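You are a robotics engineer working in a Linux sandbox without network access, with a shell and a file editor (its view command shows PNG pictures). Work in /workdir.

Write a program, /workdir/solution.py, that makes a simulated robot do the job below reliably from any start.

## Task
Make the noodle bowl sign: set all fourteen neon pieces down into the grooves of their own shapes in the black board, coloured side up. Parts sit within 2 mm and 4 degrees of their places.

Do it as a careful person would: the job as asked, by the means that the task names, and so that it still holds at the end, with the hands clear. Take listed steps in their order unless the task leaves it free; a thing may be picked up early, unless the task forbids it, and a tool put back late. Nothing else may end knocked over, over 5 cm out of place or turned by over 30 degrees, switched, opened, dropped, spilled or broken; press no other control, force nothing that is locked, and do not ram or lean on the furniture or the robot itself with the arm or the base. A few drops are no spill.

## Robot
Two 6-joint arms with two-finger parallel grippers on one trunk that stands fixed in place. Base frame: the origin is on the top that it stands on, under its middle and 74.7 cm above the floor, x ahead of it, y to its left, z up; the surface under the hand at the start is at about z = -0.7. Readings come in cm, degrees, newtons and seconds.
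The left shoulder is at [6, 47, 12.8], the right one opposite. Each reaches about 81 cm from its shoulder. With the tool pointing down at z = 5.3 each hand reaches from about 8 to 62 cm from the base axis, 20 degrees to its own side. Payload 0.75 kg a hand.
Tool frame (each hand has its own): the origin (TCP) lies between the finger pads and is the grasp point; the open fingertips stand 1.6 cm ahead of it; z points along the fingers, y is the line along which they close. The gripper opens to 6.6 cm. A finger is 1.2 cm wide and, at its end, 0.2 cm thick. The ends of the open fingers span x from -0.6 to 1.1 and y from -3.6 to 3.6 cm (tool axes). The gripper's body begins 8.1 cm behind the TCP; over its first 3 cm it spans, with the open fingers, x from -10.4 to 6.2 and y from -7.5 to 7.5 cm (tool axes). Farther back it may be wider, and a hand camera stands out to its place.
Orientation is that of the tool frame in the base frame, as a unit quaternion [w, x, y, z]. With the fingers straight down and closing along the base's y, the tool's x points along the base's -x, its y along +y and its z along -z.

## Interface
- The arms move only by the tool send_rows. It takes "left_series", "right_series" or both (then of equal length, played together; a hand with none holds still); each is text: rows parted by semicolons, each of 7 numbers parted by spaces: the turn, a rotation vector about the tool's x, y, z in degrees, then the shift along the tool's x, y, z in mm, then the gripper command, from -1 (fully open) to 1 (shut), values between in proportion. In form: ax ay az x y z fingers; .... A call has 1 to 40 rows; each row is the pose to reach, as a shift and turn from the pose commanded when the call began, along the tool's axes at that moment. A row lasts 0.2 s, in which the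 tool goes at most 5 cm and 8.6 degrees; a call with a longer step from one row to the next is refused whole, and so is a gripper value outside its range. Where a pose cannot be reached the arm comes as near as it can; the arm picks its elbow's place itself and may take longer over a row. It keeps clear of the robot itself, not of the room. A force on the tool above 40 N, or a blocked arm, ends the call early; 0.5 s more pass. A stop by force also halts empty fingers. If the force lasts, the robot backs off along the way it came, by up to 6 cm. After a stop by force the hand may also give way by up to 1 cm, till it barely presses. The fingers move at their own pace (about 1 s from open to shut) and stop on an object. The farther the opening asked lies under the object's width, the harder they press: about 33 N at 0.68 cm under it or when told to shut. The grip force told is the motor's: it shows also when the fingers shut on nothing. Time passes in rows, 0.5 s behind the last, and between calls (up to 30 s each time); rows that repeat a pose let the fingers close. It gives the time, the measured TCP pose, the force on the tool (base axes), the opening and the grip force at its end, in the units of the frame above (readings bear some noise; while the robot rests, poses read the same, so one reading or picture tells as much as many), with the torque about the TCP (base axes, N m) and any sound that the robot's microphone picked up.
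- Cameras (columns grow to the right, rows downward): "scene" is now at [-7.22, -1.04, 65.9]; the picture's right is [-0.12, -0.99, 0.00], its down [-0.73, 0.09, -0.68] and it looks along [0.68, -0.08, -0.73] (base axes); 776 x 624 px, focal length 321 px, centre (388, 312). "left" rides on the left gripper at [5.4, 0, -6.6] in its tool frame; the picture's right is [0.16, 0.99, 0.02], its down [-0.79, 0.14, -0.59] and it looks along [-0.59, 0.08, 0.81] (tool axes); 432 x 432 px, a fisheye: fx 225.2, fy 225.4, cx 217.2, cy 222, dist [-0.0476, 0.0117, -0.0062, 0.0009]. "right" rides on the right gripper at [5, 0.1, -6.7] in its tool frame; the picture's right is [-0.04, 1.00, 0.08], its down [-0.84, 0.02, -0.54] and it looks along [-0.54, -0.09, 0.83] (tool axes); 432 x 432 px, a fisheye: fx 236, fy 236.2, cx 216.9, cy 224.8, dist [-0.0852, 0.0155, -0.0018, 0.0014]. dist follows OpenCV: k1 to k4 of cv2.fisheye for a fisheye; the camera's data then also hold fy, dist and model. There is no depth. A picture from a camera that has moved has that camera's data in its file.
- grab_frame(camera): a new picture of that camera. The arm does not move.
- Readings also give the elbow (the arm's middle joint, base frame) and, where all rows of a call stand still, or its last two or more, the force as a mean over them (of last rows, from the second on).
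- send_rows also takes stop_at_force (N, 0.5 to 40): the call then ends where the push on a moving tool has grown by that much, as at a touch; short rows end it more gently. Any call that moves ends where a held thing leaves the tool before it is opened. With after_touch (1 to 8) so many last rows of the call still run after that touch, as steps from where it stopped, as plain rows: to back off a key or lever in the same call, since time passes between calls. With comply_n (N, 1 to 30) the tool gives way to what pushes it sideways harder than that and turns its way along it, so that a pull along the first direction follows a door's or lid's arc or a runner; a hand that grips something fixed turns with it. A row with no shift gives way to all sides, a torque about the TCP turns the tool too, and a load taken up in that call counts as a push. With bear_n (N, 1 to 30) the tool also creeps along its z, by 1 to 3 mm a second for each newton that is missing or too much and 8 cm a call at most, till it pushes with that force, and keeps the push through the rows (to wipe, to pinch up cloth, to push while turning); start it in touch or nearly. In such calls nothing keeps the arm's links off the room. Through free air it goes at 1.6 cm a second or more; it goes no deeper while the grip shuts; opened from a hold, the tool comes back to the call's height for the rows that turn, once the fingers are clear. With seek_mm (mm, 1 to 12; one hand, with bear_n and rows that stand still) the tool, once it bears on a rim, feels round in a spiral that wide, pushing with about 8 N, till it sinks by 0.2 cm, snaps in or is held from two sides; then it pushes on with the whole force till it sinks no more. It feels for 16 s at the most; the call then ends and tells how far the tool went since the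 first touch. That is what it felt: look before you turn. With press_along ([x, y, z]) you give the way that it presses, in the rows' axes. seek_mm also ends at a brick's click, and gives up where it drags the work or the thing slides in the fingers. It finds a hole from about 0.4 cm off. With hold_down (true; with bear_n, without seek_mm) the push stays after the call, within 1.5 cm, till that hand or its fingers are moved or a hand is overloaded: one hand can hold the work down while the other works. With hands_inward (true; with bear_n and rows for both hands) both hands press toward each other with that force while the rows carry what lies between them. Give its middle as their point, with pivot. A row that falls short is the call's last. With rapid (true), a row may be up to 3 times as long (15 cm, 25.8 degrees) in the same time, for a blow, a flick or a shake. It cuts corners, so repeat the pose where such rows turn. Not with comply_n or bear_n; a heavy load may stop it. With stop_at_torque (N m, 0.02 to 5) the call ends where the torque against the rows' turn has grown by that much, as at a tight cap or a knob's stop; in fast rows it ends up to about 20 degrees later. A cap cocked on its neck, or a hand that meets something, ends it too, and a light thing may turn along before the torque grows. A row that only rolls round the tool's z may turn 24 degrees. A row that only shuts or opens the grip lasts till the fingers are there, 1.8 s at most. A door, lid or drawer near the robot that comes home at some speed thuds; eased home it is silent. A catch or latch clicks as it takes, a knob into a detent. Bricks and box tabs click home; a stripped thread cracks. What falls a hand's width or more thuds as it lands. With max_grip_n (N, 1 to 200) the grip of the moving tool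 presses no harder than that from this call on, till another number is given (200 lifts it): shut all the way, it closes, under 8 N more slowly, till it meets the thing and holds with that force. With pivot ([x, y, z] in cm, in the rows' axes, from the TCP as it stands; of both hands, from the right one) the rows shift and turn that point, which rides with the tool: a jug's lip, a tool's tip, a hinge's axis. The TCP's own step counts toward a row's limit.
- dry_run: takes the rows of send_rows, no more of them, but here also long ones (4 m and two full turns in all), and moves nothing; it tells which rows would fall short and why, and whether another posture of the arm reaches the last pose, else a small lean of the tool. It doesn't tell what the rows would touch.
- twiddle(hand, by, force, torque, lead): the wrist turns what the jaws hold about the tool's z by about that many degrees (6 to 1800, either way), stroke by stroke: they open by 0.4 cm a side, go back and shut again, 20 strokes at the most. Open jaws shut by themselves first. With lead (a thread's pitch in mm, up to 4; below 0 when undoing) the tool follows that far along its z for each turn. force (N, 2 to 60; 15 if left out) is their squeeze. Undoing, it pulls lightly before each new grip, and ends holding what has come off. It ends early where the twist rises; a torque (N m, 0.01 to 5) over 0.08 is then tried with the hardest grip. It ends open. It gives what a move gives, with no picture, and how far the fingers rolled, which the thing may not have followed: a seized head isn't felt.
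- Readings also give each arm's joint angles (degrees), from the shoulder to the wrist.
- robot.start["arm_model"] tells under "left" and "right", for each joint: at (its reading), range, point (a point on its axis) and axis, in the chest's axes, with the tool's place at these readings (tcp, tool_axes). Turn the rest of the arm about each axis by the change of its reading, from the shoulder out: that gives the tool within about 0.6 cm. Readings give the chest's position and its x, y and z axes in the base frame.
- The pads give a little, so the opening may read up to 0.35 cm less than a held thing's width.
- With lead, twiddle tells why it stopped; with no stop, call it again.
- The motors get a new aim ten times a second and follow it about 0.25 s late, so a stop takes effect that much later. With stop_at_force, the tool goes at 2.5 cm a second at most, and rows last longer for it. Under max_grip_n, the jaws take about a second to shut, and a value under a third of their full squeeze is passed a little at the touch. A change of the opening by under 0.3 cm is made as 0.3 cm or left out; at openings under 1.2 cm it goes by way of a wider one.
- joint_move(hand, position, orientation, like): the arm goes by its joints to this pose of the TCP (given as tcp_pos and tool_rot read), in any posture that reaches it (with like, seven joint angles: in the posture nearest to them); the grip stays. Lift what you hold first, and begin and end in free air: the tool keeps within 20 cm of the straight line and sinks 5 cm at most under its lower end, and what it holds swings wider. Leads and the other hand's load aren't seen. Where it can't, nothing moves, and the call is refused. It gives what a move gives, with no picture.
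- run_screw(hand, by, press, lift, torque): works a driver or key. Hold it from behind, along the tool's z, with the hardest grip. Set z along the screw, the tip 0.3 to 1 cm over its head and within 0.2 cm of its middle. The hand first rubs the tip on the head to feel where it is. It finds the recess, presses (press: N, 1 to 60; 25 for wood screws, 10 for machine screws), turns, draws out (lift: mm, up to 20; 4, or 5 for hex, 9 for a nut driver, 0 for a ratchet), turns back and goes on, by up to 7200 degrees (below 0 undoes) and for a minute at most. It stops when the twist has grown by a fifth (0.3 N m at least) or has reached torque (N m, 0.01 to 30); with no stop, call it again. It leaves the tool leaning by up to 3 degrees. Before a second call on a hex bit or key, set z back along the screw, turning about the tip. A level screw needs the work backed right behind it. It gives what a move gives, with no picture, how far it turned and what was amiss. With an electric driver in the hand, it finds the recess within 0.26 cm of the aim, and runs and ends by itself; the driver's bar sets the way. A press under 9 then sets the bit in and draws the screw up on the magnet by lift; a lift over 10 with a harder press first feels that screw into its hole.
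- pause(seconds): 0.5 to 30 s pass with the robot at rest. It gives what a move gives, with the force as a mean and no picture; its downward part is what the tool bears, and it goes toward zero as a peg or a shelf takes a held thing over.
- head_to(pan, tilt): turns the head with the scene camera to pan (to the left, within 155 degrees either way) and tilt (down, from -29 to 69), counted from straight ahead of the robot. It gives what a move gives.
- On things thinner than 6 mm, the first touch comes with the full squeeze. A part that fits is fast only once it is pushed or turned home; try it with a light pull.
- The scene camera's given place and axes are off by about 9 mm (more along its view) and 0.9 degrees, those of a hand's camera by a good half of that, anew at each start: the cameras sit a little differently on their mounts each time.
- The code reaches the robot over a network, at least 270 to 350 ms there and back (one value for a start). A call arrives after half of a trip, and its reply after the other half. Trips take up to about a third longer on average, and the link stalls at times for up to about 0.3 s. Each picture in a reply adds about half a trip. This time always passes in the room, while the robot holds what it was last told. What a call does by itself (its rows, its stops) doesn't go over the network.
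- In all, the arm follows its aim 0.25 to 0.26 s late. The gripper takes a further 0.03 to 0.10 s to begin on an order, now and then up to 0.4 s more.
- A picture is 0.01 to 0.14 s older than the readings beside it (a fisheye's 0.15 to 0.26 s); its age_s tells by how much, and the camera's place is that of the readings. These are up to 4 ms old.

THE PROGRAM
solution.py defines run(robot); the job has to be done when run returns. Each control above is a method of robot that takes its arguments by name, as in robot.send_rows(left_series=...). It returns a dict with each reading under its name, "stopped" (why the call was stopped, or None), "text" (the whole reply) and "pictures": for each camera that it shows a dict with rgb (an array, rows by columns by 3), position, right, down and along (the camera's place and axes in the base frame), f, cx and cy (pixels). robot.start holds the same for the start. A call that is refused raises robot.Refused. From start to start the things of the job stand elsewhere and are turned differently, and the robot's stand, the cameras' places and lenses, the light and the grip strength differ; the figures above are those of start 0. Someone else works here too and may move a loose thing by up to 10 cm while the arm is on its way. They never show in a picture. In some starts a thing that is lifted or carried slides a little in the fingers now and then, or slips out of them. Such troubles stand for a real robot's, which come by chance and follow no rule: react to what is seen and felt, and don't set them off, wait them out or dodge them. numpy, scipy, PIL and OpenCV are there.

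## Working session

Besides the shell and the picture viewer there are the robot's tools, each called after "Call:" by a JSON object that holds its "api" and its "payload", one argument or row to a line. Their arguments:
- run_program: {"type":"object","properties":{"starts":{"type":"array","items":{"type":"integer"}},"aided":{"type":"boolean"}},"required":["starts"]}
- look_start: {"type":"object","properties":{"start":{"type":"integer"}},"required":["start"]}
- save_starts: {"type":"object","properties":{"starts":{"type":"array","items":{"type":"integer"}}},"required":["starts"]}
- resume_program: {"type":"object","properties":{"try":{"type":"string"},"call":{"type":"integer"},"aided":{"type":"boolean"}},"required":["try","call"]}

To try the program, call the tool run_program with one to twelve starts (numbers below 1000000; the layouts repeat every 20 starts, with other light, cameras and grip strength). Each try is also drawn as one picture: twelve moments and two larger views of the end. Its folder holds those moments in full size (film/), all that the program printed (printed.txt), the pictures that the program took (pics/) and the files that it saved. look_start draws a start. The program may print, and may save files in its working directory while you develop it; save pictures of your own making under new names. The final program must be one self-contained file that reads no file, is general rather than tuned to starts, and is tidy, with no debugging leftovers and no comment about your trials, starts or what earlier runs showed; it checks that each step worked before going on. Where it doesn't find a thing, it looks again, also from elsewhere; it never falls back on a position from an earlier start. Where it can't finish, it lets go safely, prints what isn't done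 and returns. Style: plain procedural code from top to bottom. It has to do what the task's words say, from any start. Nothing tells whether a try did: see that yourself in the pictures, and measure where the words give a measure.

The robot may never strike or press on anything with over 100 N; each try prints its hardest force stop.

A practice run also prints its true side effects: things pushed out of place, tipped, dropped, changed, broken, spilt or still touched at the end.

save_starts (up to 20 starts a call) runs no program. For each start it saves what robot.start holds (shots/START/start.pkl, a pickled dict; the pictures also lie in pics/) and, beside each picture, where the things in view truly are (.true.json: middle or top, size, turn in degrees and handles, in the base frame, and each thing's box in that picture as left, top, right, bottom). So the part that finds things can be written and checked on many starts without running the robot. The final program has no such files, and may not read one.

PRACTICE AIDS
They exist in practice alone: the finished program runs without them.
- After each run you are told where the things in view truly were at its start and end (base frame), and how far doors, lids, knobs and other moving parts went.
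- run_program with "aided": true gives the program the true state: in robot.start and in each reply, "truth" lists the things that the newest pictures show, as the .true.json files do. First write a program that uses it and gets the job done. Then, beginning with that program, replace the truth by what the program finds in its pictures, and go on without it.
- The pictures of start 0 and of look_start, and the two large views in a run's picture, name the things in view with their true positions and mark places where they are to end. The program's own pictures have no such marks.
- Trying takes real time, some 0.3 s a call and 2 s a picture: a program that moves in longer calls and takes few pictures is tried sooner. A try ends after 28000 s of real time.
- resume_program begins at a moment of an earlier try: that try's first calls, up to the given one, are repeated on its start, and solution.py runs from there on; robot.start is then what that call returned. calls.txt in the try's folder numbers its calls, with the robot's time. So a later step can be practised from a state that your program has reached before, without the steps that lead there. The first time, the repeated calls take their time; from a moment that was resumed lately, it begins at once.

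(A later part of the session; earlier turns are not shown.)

```bash
cd /workdir && cat src/e_plan.py src/f_look.py
```

```text
# ---------------------------------------------------------------- planning

TIP_HEIGHT = 0.85
# How the hand may tilt along a piece, and how far each finger may stand off from it before it grips.
TILTS = np.array([0, 12, 24, 30, 35, -12, -24, -32]) * DEG
GAPS = (0.3, 0.45, 0.65)
# A fallen piece is pinched across its diagonal, with the hand leaning one way, and is stood up by leaning the other.
DIAGONAL = 22 * DEG
RIGHTING = 70 * DEG
# In the tool's frame: where the pads pinch, and the lowest corners of the knuckles, the gripper's body and its camera.
PAD = (0.4, 0, 1.1)
BODY_CORNERS = np.array([(0, -4.3, -4.2), (0, 4.3, -4.2), (-10.4, -3, -8.1), (-10.4, 3, -8.1),
                         (0, -7.5, -8.1), (0, 7.5, -8.1), (7.5, 0, -6.6)])


def grips_of(shape):
    """Where a piece can be pinched: (frame between the fingertips with y across the jaws, width)."""
    scale, side, core = shape["scale"], shape["side"], shape["core"]
    if side:
        crests = core[core[:, 2] > core[:, 2].max() - 0.2]
        return [(pose(spin(0, side * DIAGONAL), crest) @ flat(0, 0.45 * side * scale, max(0.4 - crest[2], -0.6)),
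                 2.05 * scale) for crest in crests]
    if shape["kind"] == "accent hook":
        return [(flat(*np.multiply((-0.52, -0.23, TIP_HEIGHT), scale), 45 * DEG), 3.3 * scale)]
    places = []
    for line in KINDS[shape["kind"]][2]:
        nodes, along, _, _ = mitre(line)
        places += [(nodes[0] + 0.45 * along[0], along[0]), (nodes[-1] - 0.45 * along[-1], along[-1])]
        places += [(point, way) for a, b, way in zip(nodes, nodes[1:], along) for point in spread(a, b, 0.3, 0.9)]
    return [(flat(*at_height(point, TIP_HEIGHT) * scale, np.arctan2(way[1], way[0])), 2 * HALF_WIDTH * scale)
            for point, way in places]


def finger_room(frame, width, points):
    """For each of GAPS, how far the fingers stay from these points when opened by that gap on either side."""
    local = abs(apply(inv(flat(*frame[:3, 3], yaw_of(frame))), points))
    middles = width / 2 + np.array(GAPS)[:, None] + 0.22
    beside, across = local[:, 0] - 0.75, abs(local[:, 1] - middles) - 0.22
    return np.hypot(np.maximum(beside, 0), np.maximum(across, 0)).min(1, initial=1.0)


def holds_of(shape):
    """Ways to hold a piece, each with the tool's pose in the piece's frame and a cost."""
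    holds = []
    for (frame, width), flip in product(grips_of(shape), (0, np.pi)):
        frame = frame @ flat(0, 0, 0, flip)
        room = finger_room(frame, width, shape["sole"])
        core = apply(inv(frame), shape["core"])
        moment = norm(core.mean(0)[:2]) * len(core) / 100
        if room.max() < 0.2 or moment > 5:
            continue
        hidden = (core[:, 0] < 0.5).mean()
        for tilt in TILTS:
            tool = pointing_down((0, 0, 0), 0, tilt)
            pad, *corners = apply(tool, [PAD, (-0.2, 0, 1.5), (1.0, 0, 1.5)])
            tool[:3, 3] = -pad[0], 0, -min(corner[2] for corner in corners)
            cost = 0.6 * moment + 1.5 * hidden ** 2 + (2 if tilt > 0 else 4) * abs(tilt)
            holds.append({"frame": frame, "width": width, "room": room, "cost": cost, "tool": frame @ tool})
    return holds


def is_feasible(arm, tools, obstacles):
    """Whether the arm reaches these tool poses, with the gripper's body clear of the trays and of the pieces
    that stand on these points."""
    corners = BODY_CORNERS @ np.swapaxes(tools[..., :3, :3], -1, -2) + tools[..., None, :3, 3]
    nearest = cKDTree(obstacles[:, :2]).query(corners[..., :2], distance_upper_bound=6)[1]
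    clear = (corners[..., 2] > np.append(obstacles[:, 2] + PIECE_HEIGHT + 0.3, 0.5)[nearest]).all(-1)
    return clear & (slack_of(joints_for(arm, tools)) > -4 * DEG)


def cost_at(arm, holds, where, obstacles):
    """For each hold of a piece at this pose: what it costs in reach and finger room, and the best gap."""
    tools = where @ np.array([hold["tool"] for hold in holds])
    slack = np.minimum(slack_of(joints_for(arm, tools)), slack_of(joints_for(arm, raised(tools, 4.5))))
    near = obstacles[norm(obstacles - where[:3, 3], axis=1) < 15]
    room = np.array([np.minimum(hold["room"], finger_room(where @ hold["frame"], hold["width"], near))
                     for hold in holds[::len(TILTS)]]).repeat(len(TILTS), axis=0)
    cost = 2 * np.maximum(1 - slack / (20 * DEG), 0) ** 2 + 60 * np.maximum(0.55 - room.max(1), 0) ** 2
    return np.where((slack > 0) & is_feasible(arm, tools, obstacles), cost, np.inf), np.array(GAPS)[room.argmax(1)]


def others_of(job, piece):
    return [other for other in job["pieces"] if other is not piece and other["pose"] is not None]


def soles_of(pieces):
    return np.vstack([np.zeros((0, 3)), *(apply(piece["pose"], piece["shape"]["sole"]) for piece in pieces)])


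def seats_for(job, piece):
    """The empty grooves of a piece's shape: (index, pose), once for each way round that it fits."""
    if piece["shape"]["side"]:
        return []
    taken = [other["groove"] for other in others_of(job, piece)]
    return [(index, seat_of(index, job["scale"]) @ flat(0, 0, 0, turn))
            for index, groove in enumerate(GROOVES) if groove[0] == piece["shape"]["kind"] and index not in taken
            for turn in ((0, np.pi) if piece["shape"]["half_turn"] else (0,))]


def plan_move(job, piece, start, goals):
    """The cheapest way for one arm to take a piece from the start to one of the (groove, pose) goals, or None."""
    holds, obstacles, best = piece["shape"]["holds"], soles_of(others_of(job, piece)), None
    for arm in job["arms"]:
        picking, pick_gaps = cost_at(arm, holds, start, obstacles)
        if np.isinf(picking.min()):
            continue
        for groove, goal in goals:
            placing, place_gaps = cost_at(arm, holds, goal, obstacles)
            costs = picking + placing + [hold["cost"] for hold in holds] + 0.3 * arm["parked"]
            k = costs.argmin()
            if costs[k] < (best["cost"] if best else np.inf):
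                best = {"cost": costs[k], "piece": piece, "arm": arm, "hold": holds[k], "groove": groove, "goal": goal,
                        "pick_opening": holds[k]["width"] + 2 * pick_gaps[k],
                        "place_opening": holds[k]["width"] + 2 * place_gaps[k]}
    return best


def lies_on_board(job, piece):
    return piece["groove"] is None and on_board(apply(piece["pose"], piece["shape"]["spine"]), job["scale"]).any()


def resting_places(job, piece, clearance):
    """Poses between the arms at which a piece lies flat on top of the board, clear of the other pieces
    and of the grooves that those on top of the board are waiting for."""
    shape, others, walls = piece["shape"], others_of(job, piece), cKDTree(job["board"]["points"])
    awaited = [dict(other, pose=seat) for other in others if lies_on_board(job, other)
               for _, seat in seats_for(job, other)[:1]]
    taken, places = cKDTree(soles_of(others + awaited)), []
    yaws = np.arange(0, 180 if shape["half_turn"] else 360, 30) * DEG
    for x, y, yaw in product(range(20, 48, 2), range(-10, 11, 4), yaws):
        where = flat(*apply(job["base"], (x, y, 0))[:2], 0, yaw)
        spine = apply(where, shape["spine"])
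        if on_board(spine, job["scale"], 2.0).all() and taken.query(spine)[0].min() > clearance:
            borne = walls.query(spine)[0] > 0.75
            places.append((x / 100 - borne.mean() - 0.2 * borne[[0, -1]].mean(), where))
    return [where for _, where in sorted(places, key=lambda place: place[0])[:16]]


def plan_righting(job, piece):
    """The move that stands a fallen piece on the edge of its sole, on the board or where a narrow piece has lain."""
    shape, taken = piece["shape"], cKDTree(soles_of(others_of(job, piece))[:, :2])
    homes = [other["home"] @ flat(0, 0, 0, turn) for other in job["pieces"] for turn in (0, np.pi)
             if "home" in other and len(other["shapes"]) > 1 and other["shape"]["radius"] > shape["radius"] - 1]
    places = [home for home in homes if taken.query(apply(home, shape["spine"])[:, :2])[0].min() > 3]
    edge = np.multiply((0, shape["side"] * job["scale"], 0), [[SIDES[shape["kind"]][1]], [CORE_HEIGHT]])
    rolled = pose(spin(0, -shape["side"] * RIGHTING), -edge[0]) @ pose(position=-edge[1])
    goals = [(None, place @ rolled) for place in places + resting_places(job, piece, 3)]
    return plan_move(job, piece, piece["pose"], goals)


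def plan_for(job, piece):
    """The next move of a piece: into a groove, or else to where it can be gripped anew or is out of the way.
    None if there is none, or if it has only to wait till its groove is uncovered."""
    if piece["shape"]["side"]:
        return plan_righting(job, piece)
    seats = seats_for(job, piece)
    loose = cKDTree(soles_of([other for other in others_of(job, piece) if other["groove"] is None])[:, :2])
    uncovered = [seat for seat in seats if loose.query(apply(seat[1], piece["shape"]["spine"])[:, :2])[0].min() > 1]
    plans = [plan_move(job, piece, piece["pose"], uncovered)]
    if not plans[0] and (uncovered or lies_on_board(job, piece)):
        for place in resting_places(job, piece, 2):
            first = plan_move(job, piece, piece["pose"], [(None, place)])
            second = first and plan_move(job, piece, place, seats)
            plans.append(second and dict(first, cost=first["cost"] + second["cost"]))
    return min(filter(None, plans), key=lambda plan: plan["cost"], default=None)


def urgency_of(job, plan):
    """First clear the board; then come pieces that need room on it to rest, and the hook, which lies hemmed in."""
    piece, resting = plan["piece"], plan["groove"] is None
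    if lies_on_board(job, piece):
        return 0, resting * (1 + piece["tries"]), -piece["pose"][2, 3]
    return (1, -resting * piece["shape"]["radius"], piece["shape"]["kind"] != "accent hook", plan["arm"]["parked"],
            plan["cost"])

# ---------------------------------------------------------------- getting to know the work

# Views of the board for calibration: (ahead, toward the arm's own side, height, wrist twist, tilt, roll).
CALIBRATION_VIEWS = [(-3, 6, 18, 0, 0, 0), (-10, -6, 13, 50, 15, 10), (6, 10, 11, 100, -15, -10),
                     (-9, 12, 15, 150, 25, 0), (2, -4, 9, 140, 10, -12), (-8, 2, 8, 40, 0, 0),
                     (0, 19, 18, -20, -12, 0), (4, -2, 12, -70, -10, 12), (-10, 8, 10, -115, 0, -12),
                     (5, 3, 13, -155, 28, 5)]
# Rounds of views to search for pieces, first beside the board: (ahead, toward the arm's own side, wrist twist).
SEARCH_ROUNDS = [[(-6, 34, 0), (7, 34, 0)], [(0, 32, 80), (6, 8, 0), (-10, 8, 0)],
                 [(0, 46, 60), (18, 24, 0), (-20, 20, -60), (0, 20, -80)]]


def beside_board(job, arm, ahead, aside, height):
    """A point given from the board's middle, as the robot faces."""
    return at_height(job["base"][:3, :3] @ (ahead, -aside * arm["side"], 0), height)


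def facing_pose(arm, position, twist, tilt=0.0):
    """A downward tool pose; at a twist of zero its camera looks away from the shoulder."""
    inward = toward_shoulder(arm, position)
    return pointing_down(position, np.arctan2(inward[1], inward[0]) + twist, tilt)


def make_way(job, arm):
    """Park the other arm, or both if none is named."""
    for other in job["arms"]:
        if other is arm:
            other["parked"] = False
        elif not other["parked"]:
            spot = apply(other["base"], (30, -58 * other["side"], 22))
            other["parked"] = any(travel(other, facing_pose(other, spot, -other["side"] * other["joints"][5]))
                                  for _ in range(3))


def locate_board(job):
    """Find the board with the scene camera; its size is a first guess, from the table's height."""
    for pan, tilt in ((0, 52), (12, 58), (-12, 46)):
        job["robot"].head_to(pan=pan, tilt=tilt)
        view = make_view(job["robot"].grab_frame(camera="scene")["pictures"]["scene"])
        fit = find_board(view)
        if fit:
            job["scale"] = np.clip((view["told"][2, 3] - 0.8) / fit["camera"][2, 3], 0.88, 1.12)
            for holder in (job, *job["arms"]):
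                holder["base"] = pose(fit["camera"][:3, :3], fit["camera"][:3, 3] * job["scale"]) @ inv(view["told"])
            return True
    return False


def calibrate(job, arm):
    """Fit this arm's model to views of the board from all sides."""
    make_way(job, arm)
    for ahead, aside, height, twist, tilt, roll in CALIBRATION_VIEWS:
        spot = beside_board(job, arm, ahead, aside, height)
        travel(arm, facing_pose(arm, spot, twist * DEG, tilt * DEG) @ pose(spin(0, roll * DEG)))
        view, board = hand_view(arm), build_board(job["scale"])
        fit = find_hand_camera(view, board)
        note("cal", fit and (fit["hits"], round(fit["share"], 2)))  #dev
        if fit:
            if arm["white"] is None:
                arm["white"] = groove_colour(dict(view, pose=fit["camera"]), board)
            note_sighting(arm, view, fit, job["scale"])
            job["scale"] = solve_models(job["arms"], job["scale"], 0.02)
    return len(arm["sightings"]) > 5

# ---------------------------------------------------------------- keeping track of the board and the pieces


def blank_out(view, pieces, margin=2):
    return without(view, [(piece["shape"]["blocks"], piece["pose"]) for piece in pieces], margin)


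def fit_sign(job, views, doubt=0.25):
    """The fit of the sign as far as it is built: the board's rim, its empty grooves and its seated pieces."""
    known = others_of(job, None)
    boards = [(blank_out(view, known, 7), visible_board_edges(job["board"], view["pose"][:3, 3])) for view in views]
    seated = [(blank_out(view, others_of(job, piece)), piece) for view in views for piece in known
              if piece["groove"] is not None and is_below([view], piece, 1.6)]

    def measure(where, reach):
        parts = [measure_board(view, edges, where, reach) for view, edges in boards]
        for view, piece in seated:
            points, gain, offsets = measure_piece(view, piece["shape"], where @ piece["pose"], reach)
            parts.append((apply(piece["pose"], points[::2]), gain[::2] @ piece["pose"][:3, :3].T, offsets[::2]))
        return parts

    return fit_pose(np.eye(4), measure, (doubt, doubt, 0.1, 0.2 * DEG, 0.2 * DEG, 4 * doubt * DEG),
                    (12, 10, 8, 6, 5, 4), at_height(views[0]["pose"][:3, 3], 0))


def shift_frame(job, slide):
    """The board has slid: give all that does not lie on it in its new frame."""
    back = inv(flat(*slide[:2, 3], 0, yaw_of(slide)))
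    for holder in (job, *job["arms"]):
        holder["base"] = back @ holder["base"]
    for piece in others_of(job, None):
        if not on_board(piece["pose"][:3, 3], job["scale"]):
            piece["pose"] = back @ piece["pose"]


def track_board(job, views):
    """The board lies loose, so follow it in every view of it. False if it is plainly not where it was."""
    fit = fit_sign(job, views)
    note("track", fit["hits"], round(fit["share"], 2), fit["moved"] * [10, 10, 10, 57, 57, 57])  #dev
    if fit["hits"] > 80 and fit["share"] > 0.6:
        shift_frame(job, fit["pose"])
        for view in views:
            view["pose"] = inv(fit["pose"]) @ view["pose"]
    job["astray"] = fit["count"] > 80 and fit["share"] < 0.5
    return not job["astray"]


def recover_board(job):
    """Find the board anew from high above, after it has been moved."""
    for arm in sorted(job["arms"], key=lambda arm: arm["parked"]):
        make_way(job, arm)
        travel(arm, facing_pose(arm, beside_board(job, arm, -4, 6, 22), 0))
        view = hand_view(arm)
        for _, where, _ in match_board(view, np.array([-40, -40]), (40, 40), np.arange(-30, 31, 3) * DEG,
                                       [job["scale"]], empty=False)[:3]:
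            fit = fit_sign(job, [dict(view, pose=inv(where) @ view["pose"])], 1.0)
            if fit["hits"] > 200 and fit["share"] > 0.75:
                shift_frame(job, where @ fit["pose"])
                return


def is_below(views, piece, slant):
    """Whether one of the cameras looks down on a piece, at most this far aside for each cm of its height."""
    return any(norm((piece["pose"] - view["pose"])[:2, 3]) < slant * view["pose"][2, 3] for view in views)


def heading_of(piece):
    """The direction of a piece's length."""
    return yaw_of(piece["pose"]) + piece["shape"]["span"].argmax() * np.pi / 2


def seat_under(job, piece, where):
    """(groove, seat) if a piece at this pose lies all the way down in a groove, else (None, None)."""
    ridge = at_height(piece["shape"]["spine"], 1.4 * job["scale"])
    for groove, seat in seats_for(job, piece):
        off = apply(where, ridge) - apply(seat, ridge)
        if norm(off, axis=1).max() < 2: note("  off", piece["shape"]["kind"], groove, 10 * np.array([norm(off[:, :2], axis=1).max(), off[:, 2].min(), off[:, 2].max()]), round(lean_of(where) / DEG))  #dev
        if norm(off[:, :2], axis=1).max() < 0.3 and off[:, 2].max() < 0.4:
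            return groove, seat
    return None, None


def record_piece(job, piece, fit):
    """Note how a piece was seen to lie; a slight lean is put down to the measuring."""
    piece["shape"], where = fit["shape"], fit["pose"]
    groove, seat = seat_under(job, piece, where)
    if lean_of(where) < 6 * DEG and np.ptp(apply(where, piece["shape"]["spine"])[:, 2]) < 0.3:
        where = flat(*apply(where, (0, 0, 1.4)) - (0, 0, 1.4), yaw_of(where))
    piece.update(pose=where if groove is None else seat, groove=groove, checked=True, doubted=False)
    piece.setdefault("home", flat(*where[:3, 3], heading_of(piece)))


def find_piece(job, piece, views):
    """The best fit of a piece anywhere in a pair of views, even across known pieces, or None.

    An empty groove is not taken for a white piece, nor the end of a half hidden rim bar for the foot bar."""
    shapes, clear = piece["shapes"], [blank_out(view, others_of(job, piece)) for view in views]
    white, short = shapes[0]["colour"] == "white", shapes[0]["kind"] == "foot bar"
    searched = without(clear[0], [(job["board"]["blocks"], np.eye(4))], 1) if white else clear[0]
    for shape in shapes[:1 if shapes[0]["straight"] else 2]:
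        sure = []
        for fit in filter(None, (confirm_any(clear, shapes, shape, where) for where in match_piece(searched, shape))):
            whole = np.mean([judge(view, fit["shape"], fit["pose"]) for view in views], axis=0).min() > 0.75
            if whole and fit["share"] > 0.7 and (fit["ending"] > 0 or not short):
                sure.append(fit)
        if sure:
            return max(sure, key=lambda fit: fit["merit"] * fit["seen"])
    return None


def update_piece(job, piece, views, aimed):
    """Measure a piece anew if it should show in this pair of views; search them for it if it is not there.

    Views that were not aimed at it can only bear out what is known, or cast doubt on it."""
    shape, where, fit = piece["shape"], piece["pose"], None
    if where is not None:
        if min(judge(view, shape, where)[0] for view in views) < 0.6 or not is_below(views, piece, 0.9):
            return
        clear = [blank_out(view, others_of(job, piece)) for view in views]
        fit = confirm_any(clear, piece["shapes"], shape, where)
        there = max(judge(view, shape, where)[1] for view in clear) > 0.75 and ending_of(clear, shape, where) >= 0
        keep("piece", clear, piece, fit or LAST[0])  #dev
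        if aimed: note("aimed")  #dev
        if not fit: note("UNCONFIRMED", shape["kind"], piece["groove"], aimed, there, np.array([LAST[0][k] for k in ("seen", "filled", "ending")]), round(LAST[0]["share"], 2), round(LAST[0]["pose"][2, 3], 1))  #dev
        if not aimed and (there or piece["groove"] is not None):
            piece["doubted"] |= not fit or seat_under(job, piece, fit["pose"])[0] != piece["groove"]
            piece["checked"] |= not piece["doubted"]
            return
    old = fit  #dev
    fit = fit or find_piece(job, piece, views)
    if fit and not old: note("found", shape["kind"], fit["shape"]["side"], round(fit["share"], 2), fit["pose"][:3, 3], round(lean_of(fit["pose"]) / DEG)); keep("found", views, piece, fit)  #dev
    if fit:
        record_piece(job, piece, fit)
    elif not aimed:
        piece.update(pose=None, groove=None)


def view_pair(arm, tool):
    """This tool pose swung to either side about the spot below it, and leaning as far as the arm's reach needs."""
    spot = at_height(tool[:3, 3], 0)
    pair = np.array([swung(tool, spot, way * 14 * DEG * unit(at_height(tool[:3, 0], 0))) for way in (-1, 1)])
    axis = np.cross((0, 0, 1), toward_shoulder(arm, spot))
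    pairs = np.array([swung(pair, spot, lean * DEG * axis) for lean in sorted(range(-30, 41, 2), key=abs)])
    return pairs[np.minimum(slack_of(joints_for(arm, pairs) * (1, 1, 1, 1, 1, 0)).min(1), 0).argmax()]


def look(job, arm, tool, wanted=None):
    """Take a picture from either side of this tool pose and bring all that they show up to date."""
    make_way(job, arm)
    views = []
    for side in view_pair(arm, tool):
        if not travel(arm, side):
            return
        views.append(hand_view(arm))
    if on_board(tool[:3, 3], job["scale"]) and not track_board(job, views):
        return
    keep("look", views, None, None)  #dev
    for piece in sorted(job["pieces"], key=lambda piece: piece is not wanted):
        update_piece(job, piece, views, piece is wanted)


def pose_over(arm, piece, height):
    """A downward tool pose over the middle of a piece, turned along its length."""
    spot = at_height(apply(piece["pose"], piece["shape"]["spine"].mean(0)), height)
    inward = toward_shoulder(arm, spot)
    twist = heading_of(piece) - np.arctan2(inward[1], inward[0])
    return facing_pose(arm, spot, (twist + np.pi / 2) % np.pi - np.pi / 2, 10 * DEG)


def examine(job, piece, arm, tool):
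    """Look at a piece from above, first with the tool turned like this one, then from higher up.
    Tells whether it was seen; if not, it counts as missing."""
    radius = piece["shape"]["radius"]
    near = pointing_down(pose_over(arm, piece, 6 + radius)[:3, 3], np.arctan2(tool[0, 1], -tool[1, 1]),
                         np.arctan2(tool[2, 0], -tool[2, 2]))
    piece["checked"] = False
    for spot in (near, pose_over(arm, piece, 15 + radius / 2)):
        look(job, arm, spot, piece)
        if piece["checked"]:
            return True
    note("LOST", piece["shape"]["kind"])  #dev
    piece.update(pose=None, groove=None)
    return False


def search(job):
    """Look over the trays, the board and around them, till no piece is missing."""
    for spots in SEARCH_ROUNDS:
        for arm in sorted(job["arms"], key=lambda arm: arm["parked"]):
            for ahead, aside, twist in spots:
                if len(others_of(job, None)) == len(GROOVES):
                    return
                look(job, arm, facing_pose(arm, beside_board(job, arm, ahead, aside, 20), twist * DEG, 8 * DEG))
```

```bash
cd /workdir && cat src/g_job.py
```

```text
# ---------------------------------------------------------------- picking and placing

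CARRY_HEIGHT = 2.8
EMPTY = 0.4
MOST_TRIES = 8
MOST_SEARCHES = 5


def is_held(plan):
    return abs(plan["arm"]["width"] + 0.1 - plan["hold"]["width"]) < 0.4


def backed_off(tool, distance):
    """A tool pose drawn up as steeply as the faces of its fingers allow."""
    return pose(position=distance * unit((0, 0, 1) - tool[2, 1] * tool[:3, 1])) @ tool


def release(arm, opening):
    """Ease off, part the fingers a little and draw them up."""
    follow(arm, [tool_of(arm)] * 2)
    set_fingers(arm, opening)
    fly(arm, between(tool_of(arm), backed_off(tool_of(arm), 2.5), 0.6))


def grip(job, plan):
    """Close the fingers on a piece, after a last look at it. Tells whether they hold it."""
    piece, arm, tool = plan["piece"], plan["arm"], plan["hold"]["tool"]
    make_way(job, arm)
    if not travel(arm, backed_off(piece["pose"] @ tool, 2.6)):
        return False
    view = blank_out(hand_view(arm), others_of(job, piece))
    fit = confirm_piece([view], piece["shape"], piece["pose"])
    seen, filled = judge(view, piece["shape"], piece["pose"])
    note("close", bool(fit), LAST[0]["hits"], round(LAST[0]["share"], 2), round(seen, 2), round(filled, 2), LAST[0]["moved"] * [10, 10, 10, 57, 57, 57])  #dev
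    keep("close", [view], piece, LAST[0])  #dev
    if fit:
        piece["pose"] = fit["pose"]
    elif seen > 0.3 and filled < 0.5 and piece["tries"] % 2:
        return False
    target = piece["pose"] @ tool
    above = backed_off(target, 1.4)
    if not (set_fingers(arm, plan["pick_opening"]) and go_straight(arm, above, 0.4) and settle(arm, above, 3)
            and go_straight(arm, target, 0.4) and settle(arm, target, 3)):
        note("NOT DOWN", six(inv(target) @ tool_of(arm)))  #dev
        return False
    if piece["shape"]["side"]:
        go_straight(arm, raised(target, -0.25), 0.15)
    set_fingers(arm, 0.0)
    note("shut", arm["width"], six(inv(target) @ tool_of(arm)))  #dev
    plan["held"] = pose(position=(inv(tool_of(arm)) @ target)[:3, 3] * [1, 0, 1]) @ inv(plan["hold"]["tool"])
    if not is_held(plan):
        release(arm, plan["pick_opening"])
        return False
    return True


def carry(plan, goal):
    """Lift the held piece, level it and take it to above the goal, turning it the way that the wrist allows."""
    arm, held = plan["arm"], plan["held"]
    start, goal = tool_of(arm) @ held, flat(*goal[:2, 3], CARRY_HEIGHT, yaw_of(goal))
    clear = raised(start, np.clip(CARRY_HEIGHT - start[2, 3], 0, 1.5))
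    level = flat(*start[:2, 3], CARRY_HEIGHT, yaw_of(start))
    first, last = arm["joints"], joints_for(arm, goal @ inv(held))
    rough = arm["side"] * (last[0] - last[5] - first[0] + first[5])
    turn = nearest_turn(yaw_of(goal) - yaw_of(start), rough)
    count = 2 + int(1.3 * max(norm((goal - level)[:3, 3]) / 2.5, abs(turn) / (6 * DEG)))
    shares = np.linspace(0, 1, count + 1)
    shares -= 0.3 * np.sin(2 * np.pi * shares) / (2 * np.pi)
    path = [*between(start, clear, 0.6), *between(clear, level, 0.8), level,
            *(flat(*(level + share * (goal - level))[:3, 3], yaw_of(start) + share * turn) for share in shares), goal]
    return fly(arm, path @ inv(held)) and is_held(plan)


def check_aim(job, plan):
    """See how the piece sits in the fingers and where the board lies below it."""
    piece, arm = plan["piece"], plan["arm"]
    view = hand_view(arm)
    piece["pose"] = tool_of(arm) @ plan["held"]
    fit = fit_piece([view], piece["shape"], piece["pose"], (0.35, 0.15, 0.15, 3 * DEG, 5 * DEG, 2.5 * DEG),
                    (20, 16, 12, 8, 6, 4, 3, 2, 2), apply(inv(plan["held"]), PAD))
    note("held", fit["hits"], round(fit["share"], 2), fit["moved"] * [10, 10, 10, 57, 57, 57], fit["doubt"] * [10, 10, 10, 57, 57, 57])  #dev
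    keep("held", [view], piece, fit)  #dev
    if fit["share"] > 0.6:
        piece["pose"], plan["held"] = fit["pose"], inv(tool_of(arm)) @ fit["pose"]
    return track_board(job, [view])


def rub(plan, middle, radii, push):
    """Move the held piece round a pose in a spiral, swivelling it and bearing down on it.

    Returns how far it has sunk below the board's top, or None if the move was cut short."""
    arm, steps = plan["arm"], np.arange(17)
    swivel = 0.7 / max(5, plan["piece"]["shape"]["radius"])
    path = [middle @ flat(radius * np.cos(k), radius * np.sin(k), 0, swivel * radius * np.sin(1.7 * k))
            for k, radius in zip(steps, np.interp(steps, (0, 2, 13, 16), (0, *radii, 0)))]
    if follow(arm, path @ inv(plan["held"]), pushes=np.interp(steps, (0, 3), (0, push))) and is_held(plan):
        note("WIGGLE" if push < 4 else "press", six(inv(raised(plan["goal"], -plan["goal"][2, 3])) @ tool_of(arm) @ plan["held"]))  #dev
        return -(tool_of(arm) @ plan["held"])[2, 3]
    return None


def work_in(plan, top):
    """Feel for the groove in widening circles, and ease the piece down to its floor."""
    for radii in ((0.04, 0.17), (0.16, 0.3), (0.26, 0.42)):
        depth = rub(plan, raised(top, -0.15), radii, 3)
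        if depth is not None and depth > 0.13:
            here = tool_of(plan["arm"]) @ plan["held"]
            depth = rub(plan, flat(*here[:2, 3], -GROOVE_DEPTH, yaw_of(top)), (0.1, 0.08), 4)
        if depth is None or depth > 0.37:
            return


def put(job, plan):
    """Bring the held piece to its goal and lower it there. Tells whether it has come down on the board."""
    arm, top = plan["arm"], raised(plan["goal"], -plan["goal"][2, 3])
    if not (carry(plan, top) and check_aim(job, plan)
            and is_feasible(arm, plan["goal"] @ inv(plan["held"]), soles_of(others_of(job, plan["piece"])))
            and go_straight(arm, raised(top, 0.7) @ inv(plan["held"]), 0.5) and is_held(plan)):
        return False
    check_aim(job, plan)
    settle(arm, raised(top, 0.25) @ inv(plan["held"]), 2)
    if not is_held(plan):
        return False
    if plan["groove"] is None:
        return follow(arm, [raised(top, height) @ inv(plan["held"]) for height in (0.1, 0, -0.15, -0.15)])
    work_in(plan, top)
    return True


def stand_up(plan):
    """Set the held piece on the edge of its sole, from where it tips upright as the fingers leave."""
    arm, tool = plan["arm"], plan["goal"] @ inv(plan["held"])
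    return (carry(plan, plan["goal"]) and fly(arm, between(tool_of(arm), raised(tool, CARRY_HEIGHT), 1))
            and is_held(plan) and go_straight(arm, raised(tool, -0.2), 0.3))


def put_back(job, plan, origin):
    """Return the held piece to where it came from, or failing that lower it where it is."""
    arm = plan["arm"]
    if carry(plan, origin):
        go_straight(arm, origin @ plan["hold"]["tool"], 0.4)
    elif arm["width"] > EMPTY:
        here = (tool_of(arm) @ plan["held"])[:3, 3]
        go_straight(arm, raised(tool_of(arm), level_at(here, job["scale"]) + 0.5 - here[2]), 0.4)


def move_piece(job, plan):
    """Carry out a plan and look at what came of it. A piece that cannot be put at its goal goes back."""
    piece, shape, arm = plan["piece"], plan["piece"]["shape"], plan["arm"]
    note("=====", piece["shape"]["kind"], arm["hand"], "FALLEN" * abs(shape["side"]), plan["groove"], round(plan["cost"], 1), "tilt", round(np.arcsin(plan["hold"]["tool"][2, 0]) / DEG), round(np.arcsin(plan["hold"]["tool"][2, 1]) / DEG), "lean", round(lean_of(piece["pose"]) / DEG), piece["pose"][:3, 3])  #dev
    for other in job["pieces"]:
        other["checked"] = False
    for hold in shape["holds"]:
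        hold["cost"] += 0.4 * (norm(hold["frame"] - plan["hold"]["frame"]) < 1)
    if not grip(job, plan):
        note("GRIP FAILED")  #dev
        return
    origin, opening = piece["pose"], 0 if shape["side"] else plan["place_opening"]
    if not (stand_up(plan) if shape["side"] else put(job, plan)) and arm["width"] > EMPTY:
        note("PUT FAILED, back")  #dev
        opening = plan["pick_opening"]
        put_back(job, plan, origin)
    left = tool_of(arm) @ plan["held"]
    if shape["side"]: note("stood", arm["width"], six(inv(plan["goal"]) @ left))  #dev
    if arm["width"] > EMPTY:
        release(arm, max(opening, arm["width"] + 0.6))
    else:
        print(f"The {shape['kind']} slipped out of the fingers.")
        left[2, 3] = level_at(left[:3, 3], job["scale"])
    piece["pose"] = flat(*left[:3, 3], yaw_of(left))
    examine(job, piece, arm, tool_of(arm))
    if piece["groove"] != plan["groove"]: note("NOT SEATED")  #dev
    if shape["side"]: note("NOT RIGHTED" if piece["shape"]["side"] else "RIGHTED")  #dev

# ---------------------------------------------------------------- the job


def make_pieces(scale):
    """The pieces, the longest first; "shape" is the one of their "shapes" in which they were last seen."""
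    pieces = []
    for kind, *_ in GROOVES:
        sides = (0,) if kind not in SIDES else (0, 1) if KINDS[kind][1] else (0, 1, -1)
        shapes = [build_shape(kind, scale, side) for side in sides]
        for shape in shapes:
            shape["holds"] = holds_of(shape)
        pieces.append({"shapes": shapes, "shape": shapes[0], "pose": None, "groove": None, "checked": False,
                       "doubted": False, "tries": 0})
    return sorted(pieces, key=lambda piece: -len(piece["shape"]["spine"]))


def build_sign(job):
    """Seat piece after piece, till all have been seen in their grooves since anything was last touched."""
    searches, missing_before = 0, 0
    for _ in range(100):
        if job.pop("astray", False):
            note("FAIL astray")  #dev
            recover_board(job)
        known = others_of(job, None)
        missing = len(GROOVES) - len(known)
        missing_before = min(missing_before, missing)
        plans = [plan_for(job, piece) for piece in known if piece["groove"] is None and piece["tries"] < MOST_TRIES]
        plan = min(filter(None, plans), key=lambda plan: urgency_of(job, plan), default=None)
        unchecked = [piece for piece in known if not piece["checked"]]
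        if searches < MOST_SEARCHES and missing > (missing_before if plan or unchecked else 0):
            note("SEARCH", missing)  #dev
            search(job)
            searches, missing_before = searches + 1, len(GROOVES) - len(others_of(job, None))
        elif plan:
            piece = plan["piece"]
            piece["tries"] += 1
            if examine(job, piece, plan["arm"], piece["pose"] @ plan["hold"]["tool"]) and piece["groove"] is None:
                plan = plan_for(job, piece)
                if plan:
                    move_piece(job, plan)
        elif unchecked:
            piece = max(unchecked, key=lambda piece: piece["pose"][0, 3])
            spot = piece["pose"][:3, 3]
            arm = min(job["arms"], key=lambda arm: norm(apply(arm["base"], shoulder_of(arm["side"])) - spot))
            note("check", piece["shape"]["kind"])  #dev
            examine(job, piece, arm, pose_over(arm, piece, 0))
        else:
            return


def run(robot):
    job = {"robot": robot, "arms": [make_arm(robot, hand) for hand in ("left", "right")], "pieces": []}
    for arm in job["arms"]:
        restate_command(arm)
    make_way(job, None)
    if locate_board(job) and all(calibrate(job, arm) for arm in job["arms"]):
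        job.update(board=build_board(job["scale"]), pieces=make_pieces(job["scale"]))
        watch(job)  #dev
        build_sign(job)
    else:
        print("The board could not be found and measured.")
    make_way(job, None)
    filled = [piece["groove"] for piece in job["pieces"]]
    empty = [groove[0] for index, groove in enumerate(GROOVES) if index not in filled]
    print("Not done, not seated: " + ", ".join(empty) if empty else "All fourteen pieces are seated.")
```

```bash
cd /workdir && cat src/b_vision.py src/c_pieces.py
```

```text
# ---------------------------------------------------------------- pictures


def make_view(picture):
    """A picture made ready for measuring; "told" is the camera's pose as the robot gives it."""
    axes = np.array([picture["right"], picture["down"], picture["along"]], float).T
    told = pose(Rotation.from_matrix(axes).as_matrix(), picture["position"])
    rgb = cv2.GaussianBlur(np.asarray(picture["rgb"], np.float32), (0, 0), 0.7)
    free = np.zeros(rgb.shape[:2], np.uint8)
    free[3:-3, 3:-3] = 1
    if picture.get("dist") is not None:
        rows, columns = np.indices(free.shape)
        free[np.hypot(columns - picture["cx"], rows - picture["cy"]) > 0.512 * len(free)] = 0
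    return {"rgb": rgb, "grey": rgb.mean(2), "free": free, "told": told, "pose": told, "dist": picture.get("dist"),
            "focal": np.array([picture["f"], picture.get("fy", picture["f"])]),
            "centre": np.array([picture["cx"], picture["cy"]]), "maps": {}}


def project(view, points):
    """Pixels of points given in the camera's own frame."""
    across, depth = points[..., :2], points[..., 2:]
    if view["dist"] is None:
        return view["centre"] + view["focal"] * across / np.maximum(depth, 1.0)
    radius = norm(across, axis=-1, keepdims=True) + 1e-9
    angle = np.arctan2(radius, depth)
    square = np.minimum(angle, 1.3) ** 2
    k1, k2, k3, k4 = view["dist"]
    bent = angle * (1 + square * (k1 + square * (k2 + square * (k3 + square * k4))))
    return view["centre"] + view["focal"] * across / radius * bent


def pixels_of(view, points):
    return project(view, apply(inv(view["pose"]), points))


def sample(image, pixels, how=cv2.INTER_LINEAR):
    """The image's values at an array of pixels; zero outside the image."""
    grid = np.asarray(pixels, np.float32)
    if grid.size == 0:
        return np.zeros(grid.shape[:-1] + image.shape[2:], image.dtype)
    values = cv2.remap(image, grid.reshape(len(grid), -1, 2), None, how)
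    return values.reshape(grid.shape[:-1] + image.shape[2:])


def is_set(mask, pixels):
    return sample(mask, pixels, cv2.INTER_NEAREST) > 0


def fill_hulls(size, groups):
    mask = np.zeros(size, np.uint8)
    for group in np.round(np.clip(groups, -5000, 5000) * 8).astype(np.int32):
        cv2.fillConvexPoly(mask, cv2.convexHull(group), 1, shift=3)
    return mask


def grow(mask, pixels):
    return cv2.dilate(mask, cv2.getStructuringElement(cv2.MORPH_ELLIPSE, (2 * pixels + 1, 2 * pixels + 1)))


def silhouette(view, blocks, where):
    return fill_hulls(view["free"].shape, pixels_of(view, apply(where, blocks)))


def without(view, things, margin=3):
    """The same view with these (blocks, pose) pairs blanked out."""
    hidden = np.zeros_like(view["free"])
    for blocks, where in things:
        hidden |= silhouette(view, blocks, where)
    return dict(view, free=view["free"] & (1 - grow(hidden, margin)))


def plan_pixels(view, low, high, z, step):
    """The pixel of each cell of a level grid; x runs along its columns and y along its rows."""
    grid = np.stack(np.meshgrid(np.arange(low[0], high[0], step), np.arange(low[1], high[1], step)), -1)
    return pixels_of(view, at_height(grid, z))

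# ---------------------------------------------------------------- fitting outlines to pictures


def project_edges(view, where, points, along, outward):
    """Pixels and outward picture normals of edge samples, and how far they move along those normals
    per cm of the samples' own movement."""
    to_camera = inv(view["pose"]) @ where
    local = apply(to_camera, points)
    pixels = project(view, local)
    slopes = np.stack([project(view, local + 0.01 * axis) - pixels for axis in to_camera[:3, :3].T], -1) / 0.01
    normals = unit(np.einsum("nij,nj->ni", slopes, along)[:, ::-1] * [1, -1])
    gain = np.einsum("ni,nij->nj", normals, slopes)
    sign = np.sign((gain * outward).sum(1))[:, None]
    return pixels, normals * sign, gain * sign


def cross_cuts(image, pixels, normals, reach):
    """The image along each normal in half-pixel steps, to 2.5 pixels beyond the reach."""
    steps = np.arange(-reach - 2.5, reach + 2.6, 0.5)
    return sample(image, pixels[:, None] + normals[:, None] * steps[:, None], cv2.INTER_CUBIC)


def locate_steps(slope, merit, reach, least):
    """Offset of the most telling peak of the slope in each cut; NaN where none reaches the least merit."""
    steps = np.arange(-reach, reach + 0.1, 0.5)
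    before, here, after = slope[:, :-2], slope[:, 1:-1], slope[:, 2:]
    merit = merit[:, 1:-1] * ((here >= before) & (here >= after))
    best = np.arange(len(slope)), (merit * (1 - 0.6 * (steps / reach) ** 2)).argmax(1)
    bend = np.minimum(before[best] - 2 * here[best] + after[best], -1e-6)
    return np.where(merit[best] > least, steps[best[1]] + 0.25 * (before[best] - after[best]) / bend, np.nan)


def fit_pose(start, measure, sigma, reaches, pivot=(0, 0, 0)):
    """Move a model from its start pose till its edges lie on those that measure(pose, reach) lists.

    sigma is the expected shift and turn about the pivot, in the model's own axes."""
    where, about = start, pose(position=pivot)
    prior = np.diag(1 / np.square(sigma))
    for reach in reaches:
        points, gain, offsets = (np.concatenate(part) for part in zip(*measure(where, reach)))
        seen = np.isfinite(offsets)
        rows, found = np.hstack([gain, np.cross(points - pivot, gain)])[seen], offsets[seen]
        so_far = to_six(inv(start @ about) @ where @ about)
        step = np.zeros(6)
        for width in np.linspace(0.6, 0.2, 4) * reach:
            weights = 1 / (1 + ((found - rows @ step) / width) ** 2) ** 2 / (0.5 * reach) ** 2
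            certainty = (rows.T * weights) @ rows
            step = np.linalg.solve(certainty + prior, rows.T @ (weights * found) - prior @ so_far)
        where = where @ about @ from_six(step) @ inv(about)
    hits = int((abs(found - rows @ step) < 0.4 * reach).sum())
    return {"pose": where, "count": len(offsets), "hits": hits, "share": hits / max(len(offsets), 1),
            "doubt": np.sqrt(np.diag(inv(certainty + prior))), "moved": so_far + step,  #dev
            "certainty": certainty}

# ---------------------------------------------------------------- the board in pictures


def visible_board_edges(board, camera):
    """The borders of the pale groove floors from this camera position: a near wall's top or a far wall's foot."""
    points, along, rim = board["points"], board["along"], board["owner"] < 0
    outward = np.cross(along, [0, 0, 1])
    depth = GROOVE_DEPTH * board["scale"]
    far = ((camera - points) * outward).sum(1) < 0
    shift = (camera - points) * depth / camera[2] * np.where(far, 1, -1)[:, None]
    seen = np.where(rim, ~far, within(board["quads"], points - 0.35 * outward + shift))
    return at_height(points, -depth * far)[seen], along[seen], outward[seen]


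def measure_board(view, edges, where, reach):
    points, along, outward = edges
    pixels, normals, gain = project_edges(view, where, points, along, outward)
    usable = is_set(view["free"], pixels) & ((gain * outward).sum(1) > (2 if view["dist"] is None else 4))
    cuts = cross_cuts(view["grey"], pixels[usable], normals[usable], reach)
    drop = cuts[:, 3:-5] - cuts[:, 5:-3]
    return points[usable], gain[usable], locate_steps(drop, drop, reach, 3.5)


def fit_camera(view, board, sigma, reaches):
    """The fit of the board's edges in a view, with the camera pose that it implies."""
    edges = visible_board_edges(board, view["pose"][:3, 3])
    fit = fit_pose(np.eye(4), lambda where, reach: [measure_board(view, edges, where, reach)],
                   np.repeat(sigma, 3), reaches, view["pose"][:3, 3])
    fit["camera"] = inv(fit["pose"]) @ view["pose"]
    return fit


def match_board(view, low, high, yaws, scales, empty=True):
    """Where the groove pattern best matches the view, laid out flat at z = 0: (score, pose, scale), best first."""
    step = 0.4
    pixels = plan_pixels(view, low, high, -0.3 if empty else 0.3, step)
    pale = np.log(sample(view["rgb"].min(2) if empty else view["grey"], pixels) + 25)
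    ridges = np.minimum(cv2.morphologyEx(pale, cv2.MORPH_TOPHAT, np.ones((7, 7), np.uint8)), 0.5)
    ridges = cv2.GaussianBlur(ridges * is_set(view["free"], pixels), (0, 0), 1.0)
    quads, half, matches = build_board(1.0)["quads"], 66, []
    for scale in scales:
        for yaw in yaws:
            drawn = apply(flat(0, 0, 0, yaw), quads * scale)[..., :2] / step + half
            pattern = fill_hulls((2 * half + 1, 2 * half + 1), drawn).astype(np.float32)
            pattern -= cv2.GaussianBlur(pattern, (0, 0), 4)
            _, score, _, cell = cv2.minMaxLoc(cv2.matchTemplate(ridges, pattern / norm(pattern), cv2.TM_CCORR))
            matches.append((score, flat(*(low + (np.array(cell) + half) * step), 0, yaw), scale))
    return sorted(matches, key=lambda match: -match[0])


def settle_camera(view, board, camera):
    """The fit of a camera from a rough pose, or None if the board's edges do not bear it out."""
    wide = (5, 4, 3) if view["dist"] is None else (14, 14, 12, 10, 8, 6)
    for reaches in (wide, wide[-2:] + (3, 2, 2)):
        fit = fit_camera(dict(view, pose=camera), board, (3, 8 * DEG), reaches)
        camera = fit["camera"]
    return fit if fit["hits"] > 150 and fit["share"] > 0.6 else None


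def find_board(view):
    """The scene camera's fit over the board, at scale 1, or None."""
    matches = match_board(view, np.array([-5, -55]), (90, 55), np.arange(0, 360, 4) * DEG, (0.92, 1.0, 1.08))
    for _, where, scale in matches[:4]:
        camera = inv(where) @ view["told"]
        fit = settle_camera(view, build_board(1.0), pose(camera[:3, :3], camera[:3, 3] / scale))
        if fit:
            return fit
    return None


def find_hand_camera(view, board):
    """The fit of a hand camera whose pose may be many degrees off, or None."""
    fit = settle_camera(view, board, view["pose"])
    leans = sorted(((a, b) for a in (0, -5, 5) for b in (0, -5, 5)), key=norm)
    while not fit and leans:
        lean = Rotation.from_rotvec([*leans.pop(0), 0], degrees=True).as_matrix()
        camera = pose(lean @ view["pose"][:3, :3], view["pose"][:3, 3])
        matches = match_board(dict(view, pose=camera), np.array([-33, -33]), (33, 33),
                              np.arange(-10, 11, 2.5) * DEG, [board["scale"]])
        fit = settle_camera(view, board, inv(matches[0][1]) @ camera)
    return fit


def groove_colour(view, board):
    """The colour of the grey groove floors, which gives a camera's colour cast."""
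    pixels = pixels_of(view, at_height(board["blocks"].mean(1), -0.3))
    return np.median(sample(view["rgb"], pixels[is_set(view["free"], pixels)]), axis=0)

# ---------------------------------------------------------------- the pieces in pictures

# colour: (hue, its tolerance, least saturation)
COLOURS = {"red": (4, 19, 0.32), "orange": (25, 18, 0.32), "yellow": (55, 22, 0.28),
           "green": (135, 45, 0.2), "blue": (220, 30, 0.28), "pink": (-47, 46, 0.15)}


def ramp(values, middle, width):
    return np.clip((values - middle) / width + 0.5, 0, 1)


def balance(rgb, white):
    """Pixels freed of the camera's colour cast, so that the groove floors read 1 and burnt-out spots stay white."""
    return np.stack([np.interp(rgb[..., k], (0, min(white[k], 245), 255), (0, 1, 280 / white.min()))
                     for k in range(3)], -1).astype(np.float32)


def likeness(balanced, colour):
    """How well white-balanced pixels could be of this colour in some light, from 0 to 1."""
    hue, saturation, value = cv2.split(cv2.cvtColor(np.maximum(balanced, 1e-3), cv2.COLOR_RGB2HSV))
    if colour == "white":
        return ramp(saturation, 0.25, -0.1) * ramp(value, 0.4, 0.2)
    middle, tolerance, palest = COLOURS[colour]
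    return (ramp(abs((hue - middle + 180) % 360 - 180), tolerance, -8) * ramp(saturation, palest, 0.12)
            * ramp(value, 0.18, 0.1))


def purity(balanced, colour):
    """What sets a piece off from its surroundings, whatever the light: its depth of colour, or its whiteness."""
    if colour == "white":
        return 0.5 * np.log(np.maximum(balanced.min(-1), 0) + 0.1)
    tint = balanced @ np.cos((COLOURS[colour][0] - np.array([0, 120, 240], np.float32)) * DEG)
    return tint / (balanced.max(-1) + 0.2)


def measure_piece(view, shape, where, reach):
    points, along, face, other = shape["edges"].transpose(1, 0, 2)
    sight = (inv(where) @ view["pose"])[:3, 3] - points
    outline = (sight * face).sum(1) * (sight * other).sum(1) < 0
    pixels, normals, gain = project_edges(view, where, points[outline], along[outline], (face + other)[outline])
    usable = is_set(view["free"], pixels) & ~is_set(silhouette(view, shape["blocks"], where), pixels + 2.5 * normals)
    if not usable.any():
        return np.zeros((0, 3)), np.zeros((0, 3)), np.zeros(0)
    cuts = cross_cuts(view["rgb"], pixels[usable], normals[usable], reach)
    balanced = balance(cuts, view["white"])
    pure, like = purity(balanced, shape["colour"]), likeness(balanced, shape["colour"])
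    change = (cuts[:, 3:-5] - cuts[:, 5:-3]) / view["white"]
    if shape["colour"] == "white":
        slope = change[..., 2]
    else:
        slope, pure = change.std(2), pure * (0.6 + 0.4 * like)
    merit = (pure[:, 2:-6] - pure[:, 6:-2]) * np.maximum(like[:, :-8], like[:, 2:-6])
    trust = shape["trust"][outline][usable]
    return points[outline][usable], gain[usable] * trust[:, None], locate_steps(slope, merit, reach, 0.025) * trust


def fit_piece(views, shape, start, sigma, reaches, pivot=(0, 0, 1)):
    return fit_pose(start, lambda where, reach: [measure_piece(view, shape, where, reach) for view in views],
                    sigma, reaches, pivot)


def colour_map(view, colour):
    """For every pixel, how much it looks like a narrow thing of this colour."""
    if colour not in view["maps"]:
        balanced = balance(view["rgb"], view["white"])
        size = 2 * int(1.3 * view["focal"][0] / max(view["pose"][2, 3] - 1, 6)) + 1
        ridges = cv2.morphologyEx(purity(balanced, colour), cv2.MORPH_TOPHAT, np.ones((size, size), np.uint8))
        view["maps"][colour] = likeness(balanced, colour) * ramp(ridges, 0.14, 0.18)
    return view["maps"][colour]


def judge(view, shape, where):
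    """How much of a piece at this pose is in view, and how much of that shows its colour."""
    pixels = pixels_of(view, apply(where, shape["core"]))
    seen = is_set(view["free"], pixels)
    if not seen.any():
        return 0.0, 0.0
    return seen.mean(), (sample(colour_map(view, shape["colour"]), pixels[seen]) > 0.3).mean()


def shows_strip(view, shape, where):
    """Whether the pale strip along the sole of a fallen piece is there."""
    pixels = pixels_of(view, apply(where, shape["strip"]))
    bright = balance(sample(view["rgb"], pixels), view["white"]).min(-1) > 0.75
    seen = is_set(view["free"], pixels)
    return (seen & bright & (sample(colour_map(view, "white"), pixels) > 0.3)).sum() > 0.75 * seen.sum()


def ending_of(views, shape, where):
    """For a coloured bar: 1 if it is seen to stop at both ends, -1 if it runs on past one, 0 if one is hidden."""
    if not shape["straight"] or shape["colour"] == "white":
        return 1
    ends = shape["core"][[0, -1], None]
    beyond = apply(where, ends + np.sign(ends) * np.outer(np.arange(0.5, 2.6, 0.25), (1, 0, 0)))
    stops = runs = np.zeros(2, bool)
    for view in views:
        pixels = pixels_of(view, beyond)
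        outside = ~is_set(grow(silhouette(view, shape["blocks"], where), 2), pixels)
        telling = outside & (outside.cumsum(1) <= 3) & is_set(view["free"], pixels)
        coloured = sample(colour_map(view, shape["colour"]), pixels) > 0.3
        stops, runs = stops | (telling & ~coloured).any(1), runs | ((telling & coloured).sum(1) == 3)
    return np.where(stops, 1, -1 * runs).min()


def on_board(points, scale, margin=0.0):
    return (abs(np.asarray(points)[..., :2]) < BOARD_HALF * scale - margin).all(-1)


def level_at(points, scale):
    """The height at which loose pieces rest: the board's top or a tray's floor."""
    return np.where(on_board(points, scale), 0, TRAY_FLOOR - BOARD_THICKNESS * scale)


def match_piece(view, shape):
    """Likely resting poses of a piece below the camera, best first."""
    step, scale, (x, y, height) = 0.3, shape["scale"], view["pose"][:3, 3]
    half = int(shape["radius"] / step) + 5
    ticks = np.arange(-1.1 * height, 1.1 * height, step)
    grid = np.stack(np.meshgrid(x + ticks, y + ticks), -1)
    pixels = pixels_of(view, at_height(grid, level_at(grid, scale) + shape["core"][:, 2].mean()))
    like = sample(colour_map(view, shape["colour"]), pixels)
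    evidence = ((like - 0.3) * is_set(view["free"], pixels)).astype(np.float32)
    evidence = cv2.copyMakeBorder(evidence, half, half, half, half, cv2.BORDER_CONSTANT)
    full_turn, matches = np.pi * (1 if shape["half_turn"] else 2), []
    for yaw in np.arange(0, full_turn, min(0.6 / shape["radius"], 10 * DEG)):
        drawn = apply(flat(0, 0, 0, yaw), shape["blocks"])[..., :2] / step + half
        body = fill_hulls((2 * half + 1, 2 * half + 1), drawn)
        pattern = (1.5 * body - 0.5 * grow(body, 3)).astype(np.float32) / body.sum()
        _, score, _, cell = cv2.minMaxLoc(cv2.matchTemplate(evidence, pattern.astype(np.float32), cv2.TM_CCORR))
        spot = grid[cell[1], cell[0]]
        matches.append((score, flat(*spot, level_at(spot, scale), yaw)))
    return [where for score, where in sorted(matches, key=lambda match: -match[0])[:4] if score > 0.25]


def confirm_piece(views, shape, where):
    """The fit of a resting piece near this pose, or None if the pictures do not bear it out.

    Only a pair of views can tell its height and lean, and a narrow piece's roll does not show at all."""
    rise, leans = (0.6, np.where(shape["span"][::-1] > 1.7, 8, 0.5)) if len(views) > 1 else (0.1, np.full(2, 0.5))
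    fit = fit_piece(views, shape, where, (0.6, 0.6, rise, *leans * DEG, 8 * DEG), (14, 10, 8, 6, 4, 3, 2, 2))
    fit["seen"], filled = np.mean([judge(view, shape, fit["pose"]) for view in views], axis=0)
    fit["ending"], fit["shape"] = ending_of(views, shape, fit["pose"]), shape
    striped = shape["side"] != 0 and shape["colour"] != "white"
    fit["merit"] = fit["share"] + 0.12 * striped
    floor = -(GROOVE_DEPTH if on_board(where[:3, 3], shape["scale"], 1) else BOARD_THICKNESS) * shape["scale"]
    fit["filled"] = filled; LAST[:] = [fit]  #dev
    shows = fit["seen"] > 0.4 and filled > 0.75 and fit["share"] > 0.62 and fit["ending"] >= 0
    if striped and not all(shows_strip(view, shape, fit["pose"]) for view in views):
        return None
    return fit if shows and fit["pose"][2, 3] > floor - 0.5 else None


def confirm_any(views, shapes, shape, where):
    """Like confirm_piece, but what looks straight from above may be any such of the shapes, either way round."""
    guesses = [(other, where @ flat(0, 0, 0, turn)) for other in shapes if other["straight"]
               for turn in ((0, np.pi) if other["side"] else (0,))]
    fits = [confirm_piece(views, *guess) for guess in (guesses if shape["straight"] else [(shape, where)])]
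    return max(filter(None, fits), key=lambda fit: fit["merit"], default=None)
```

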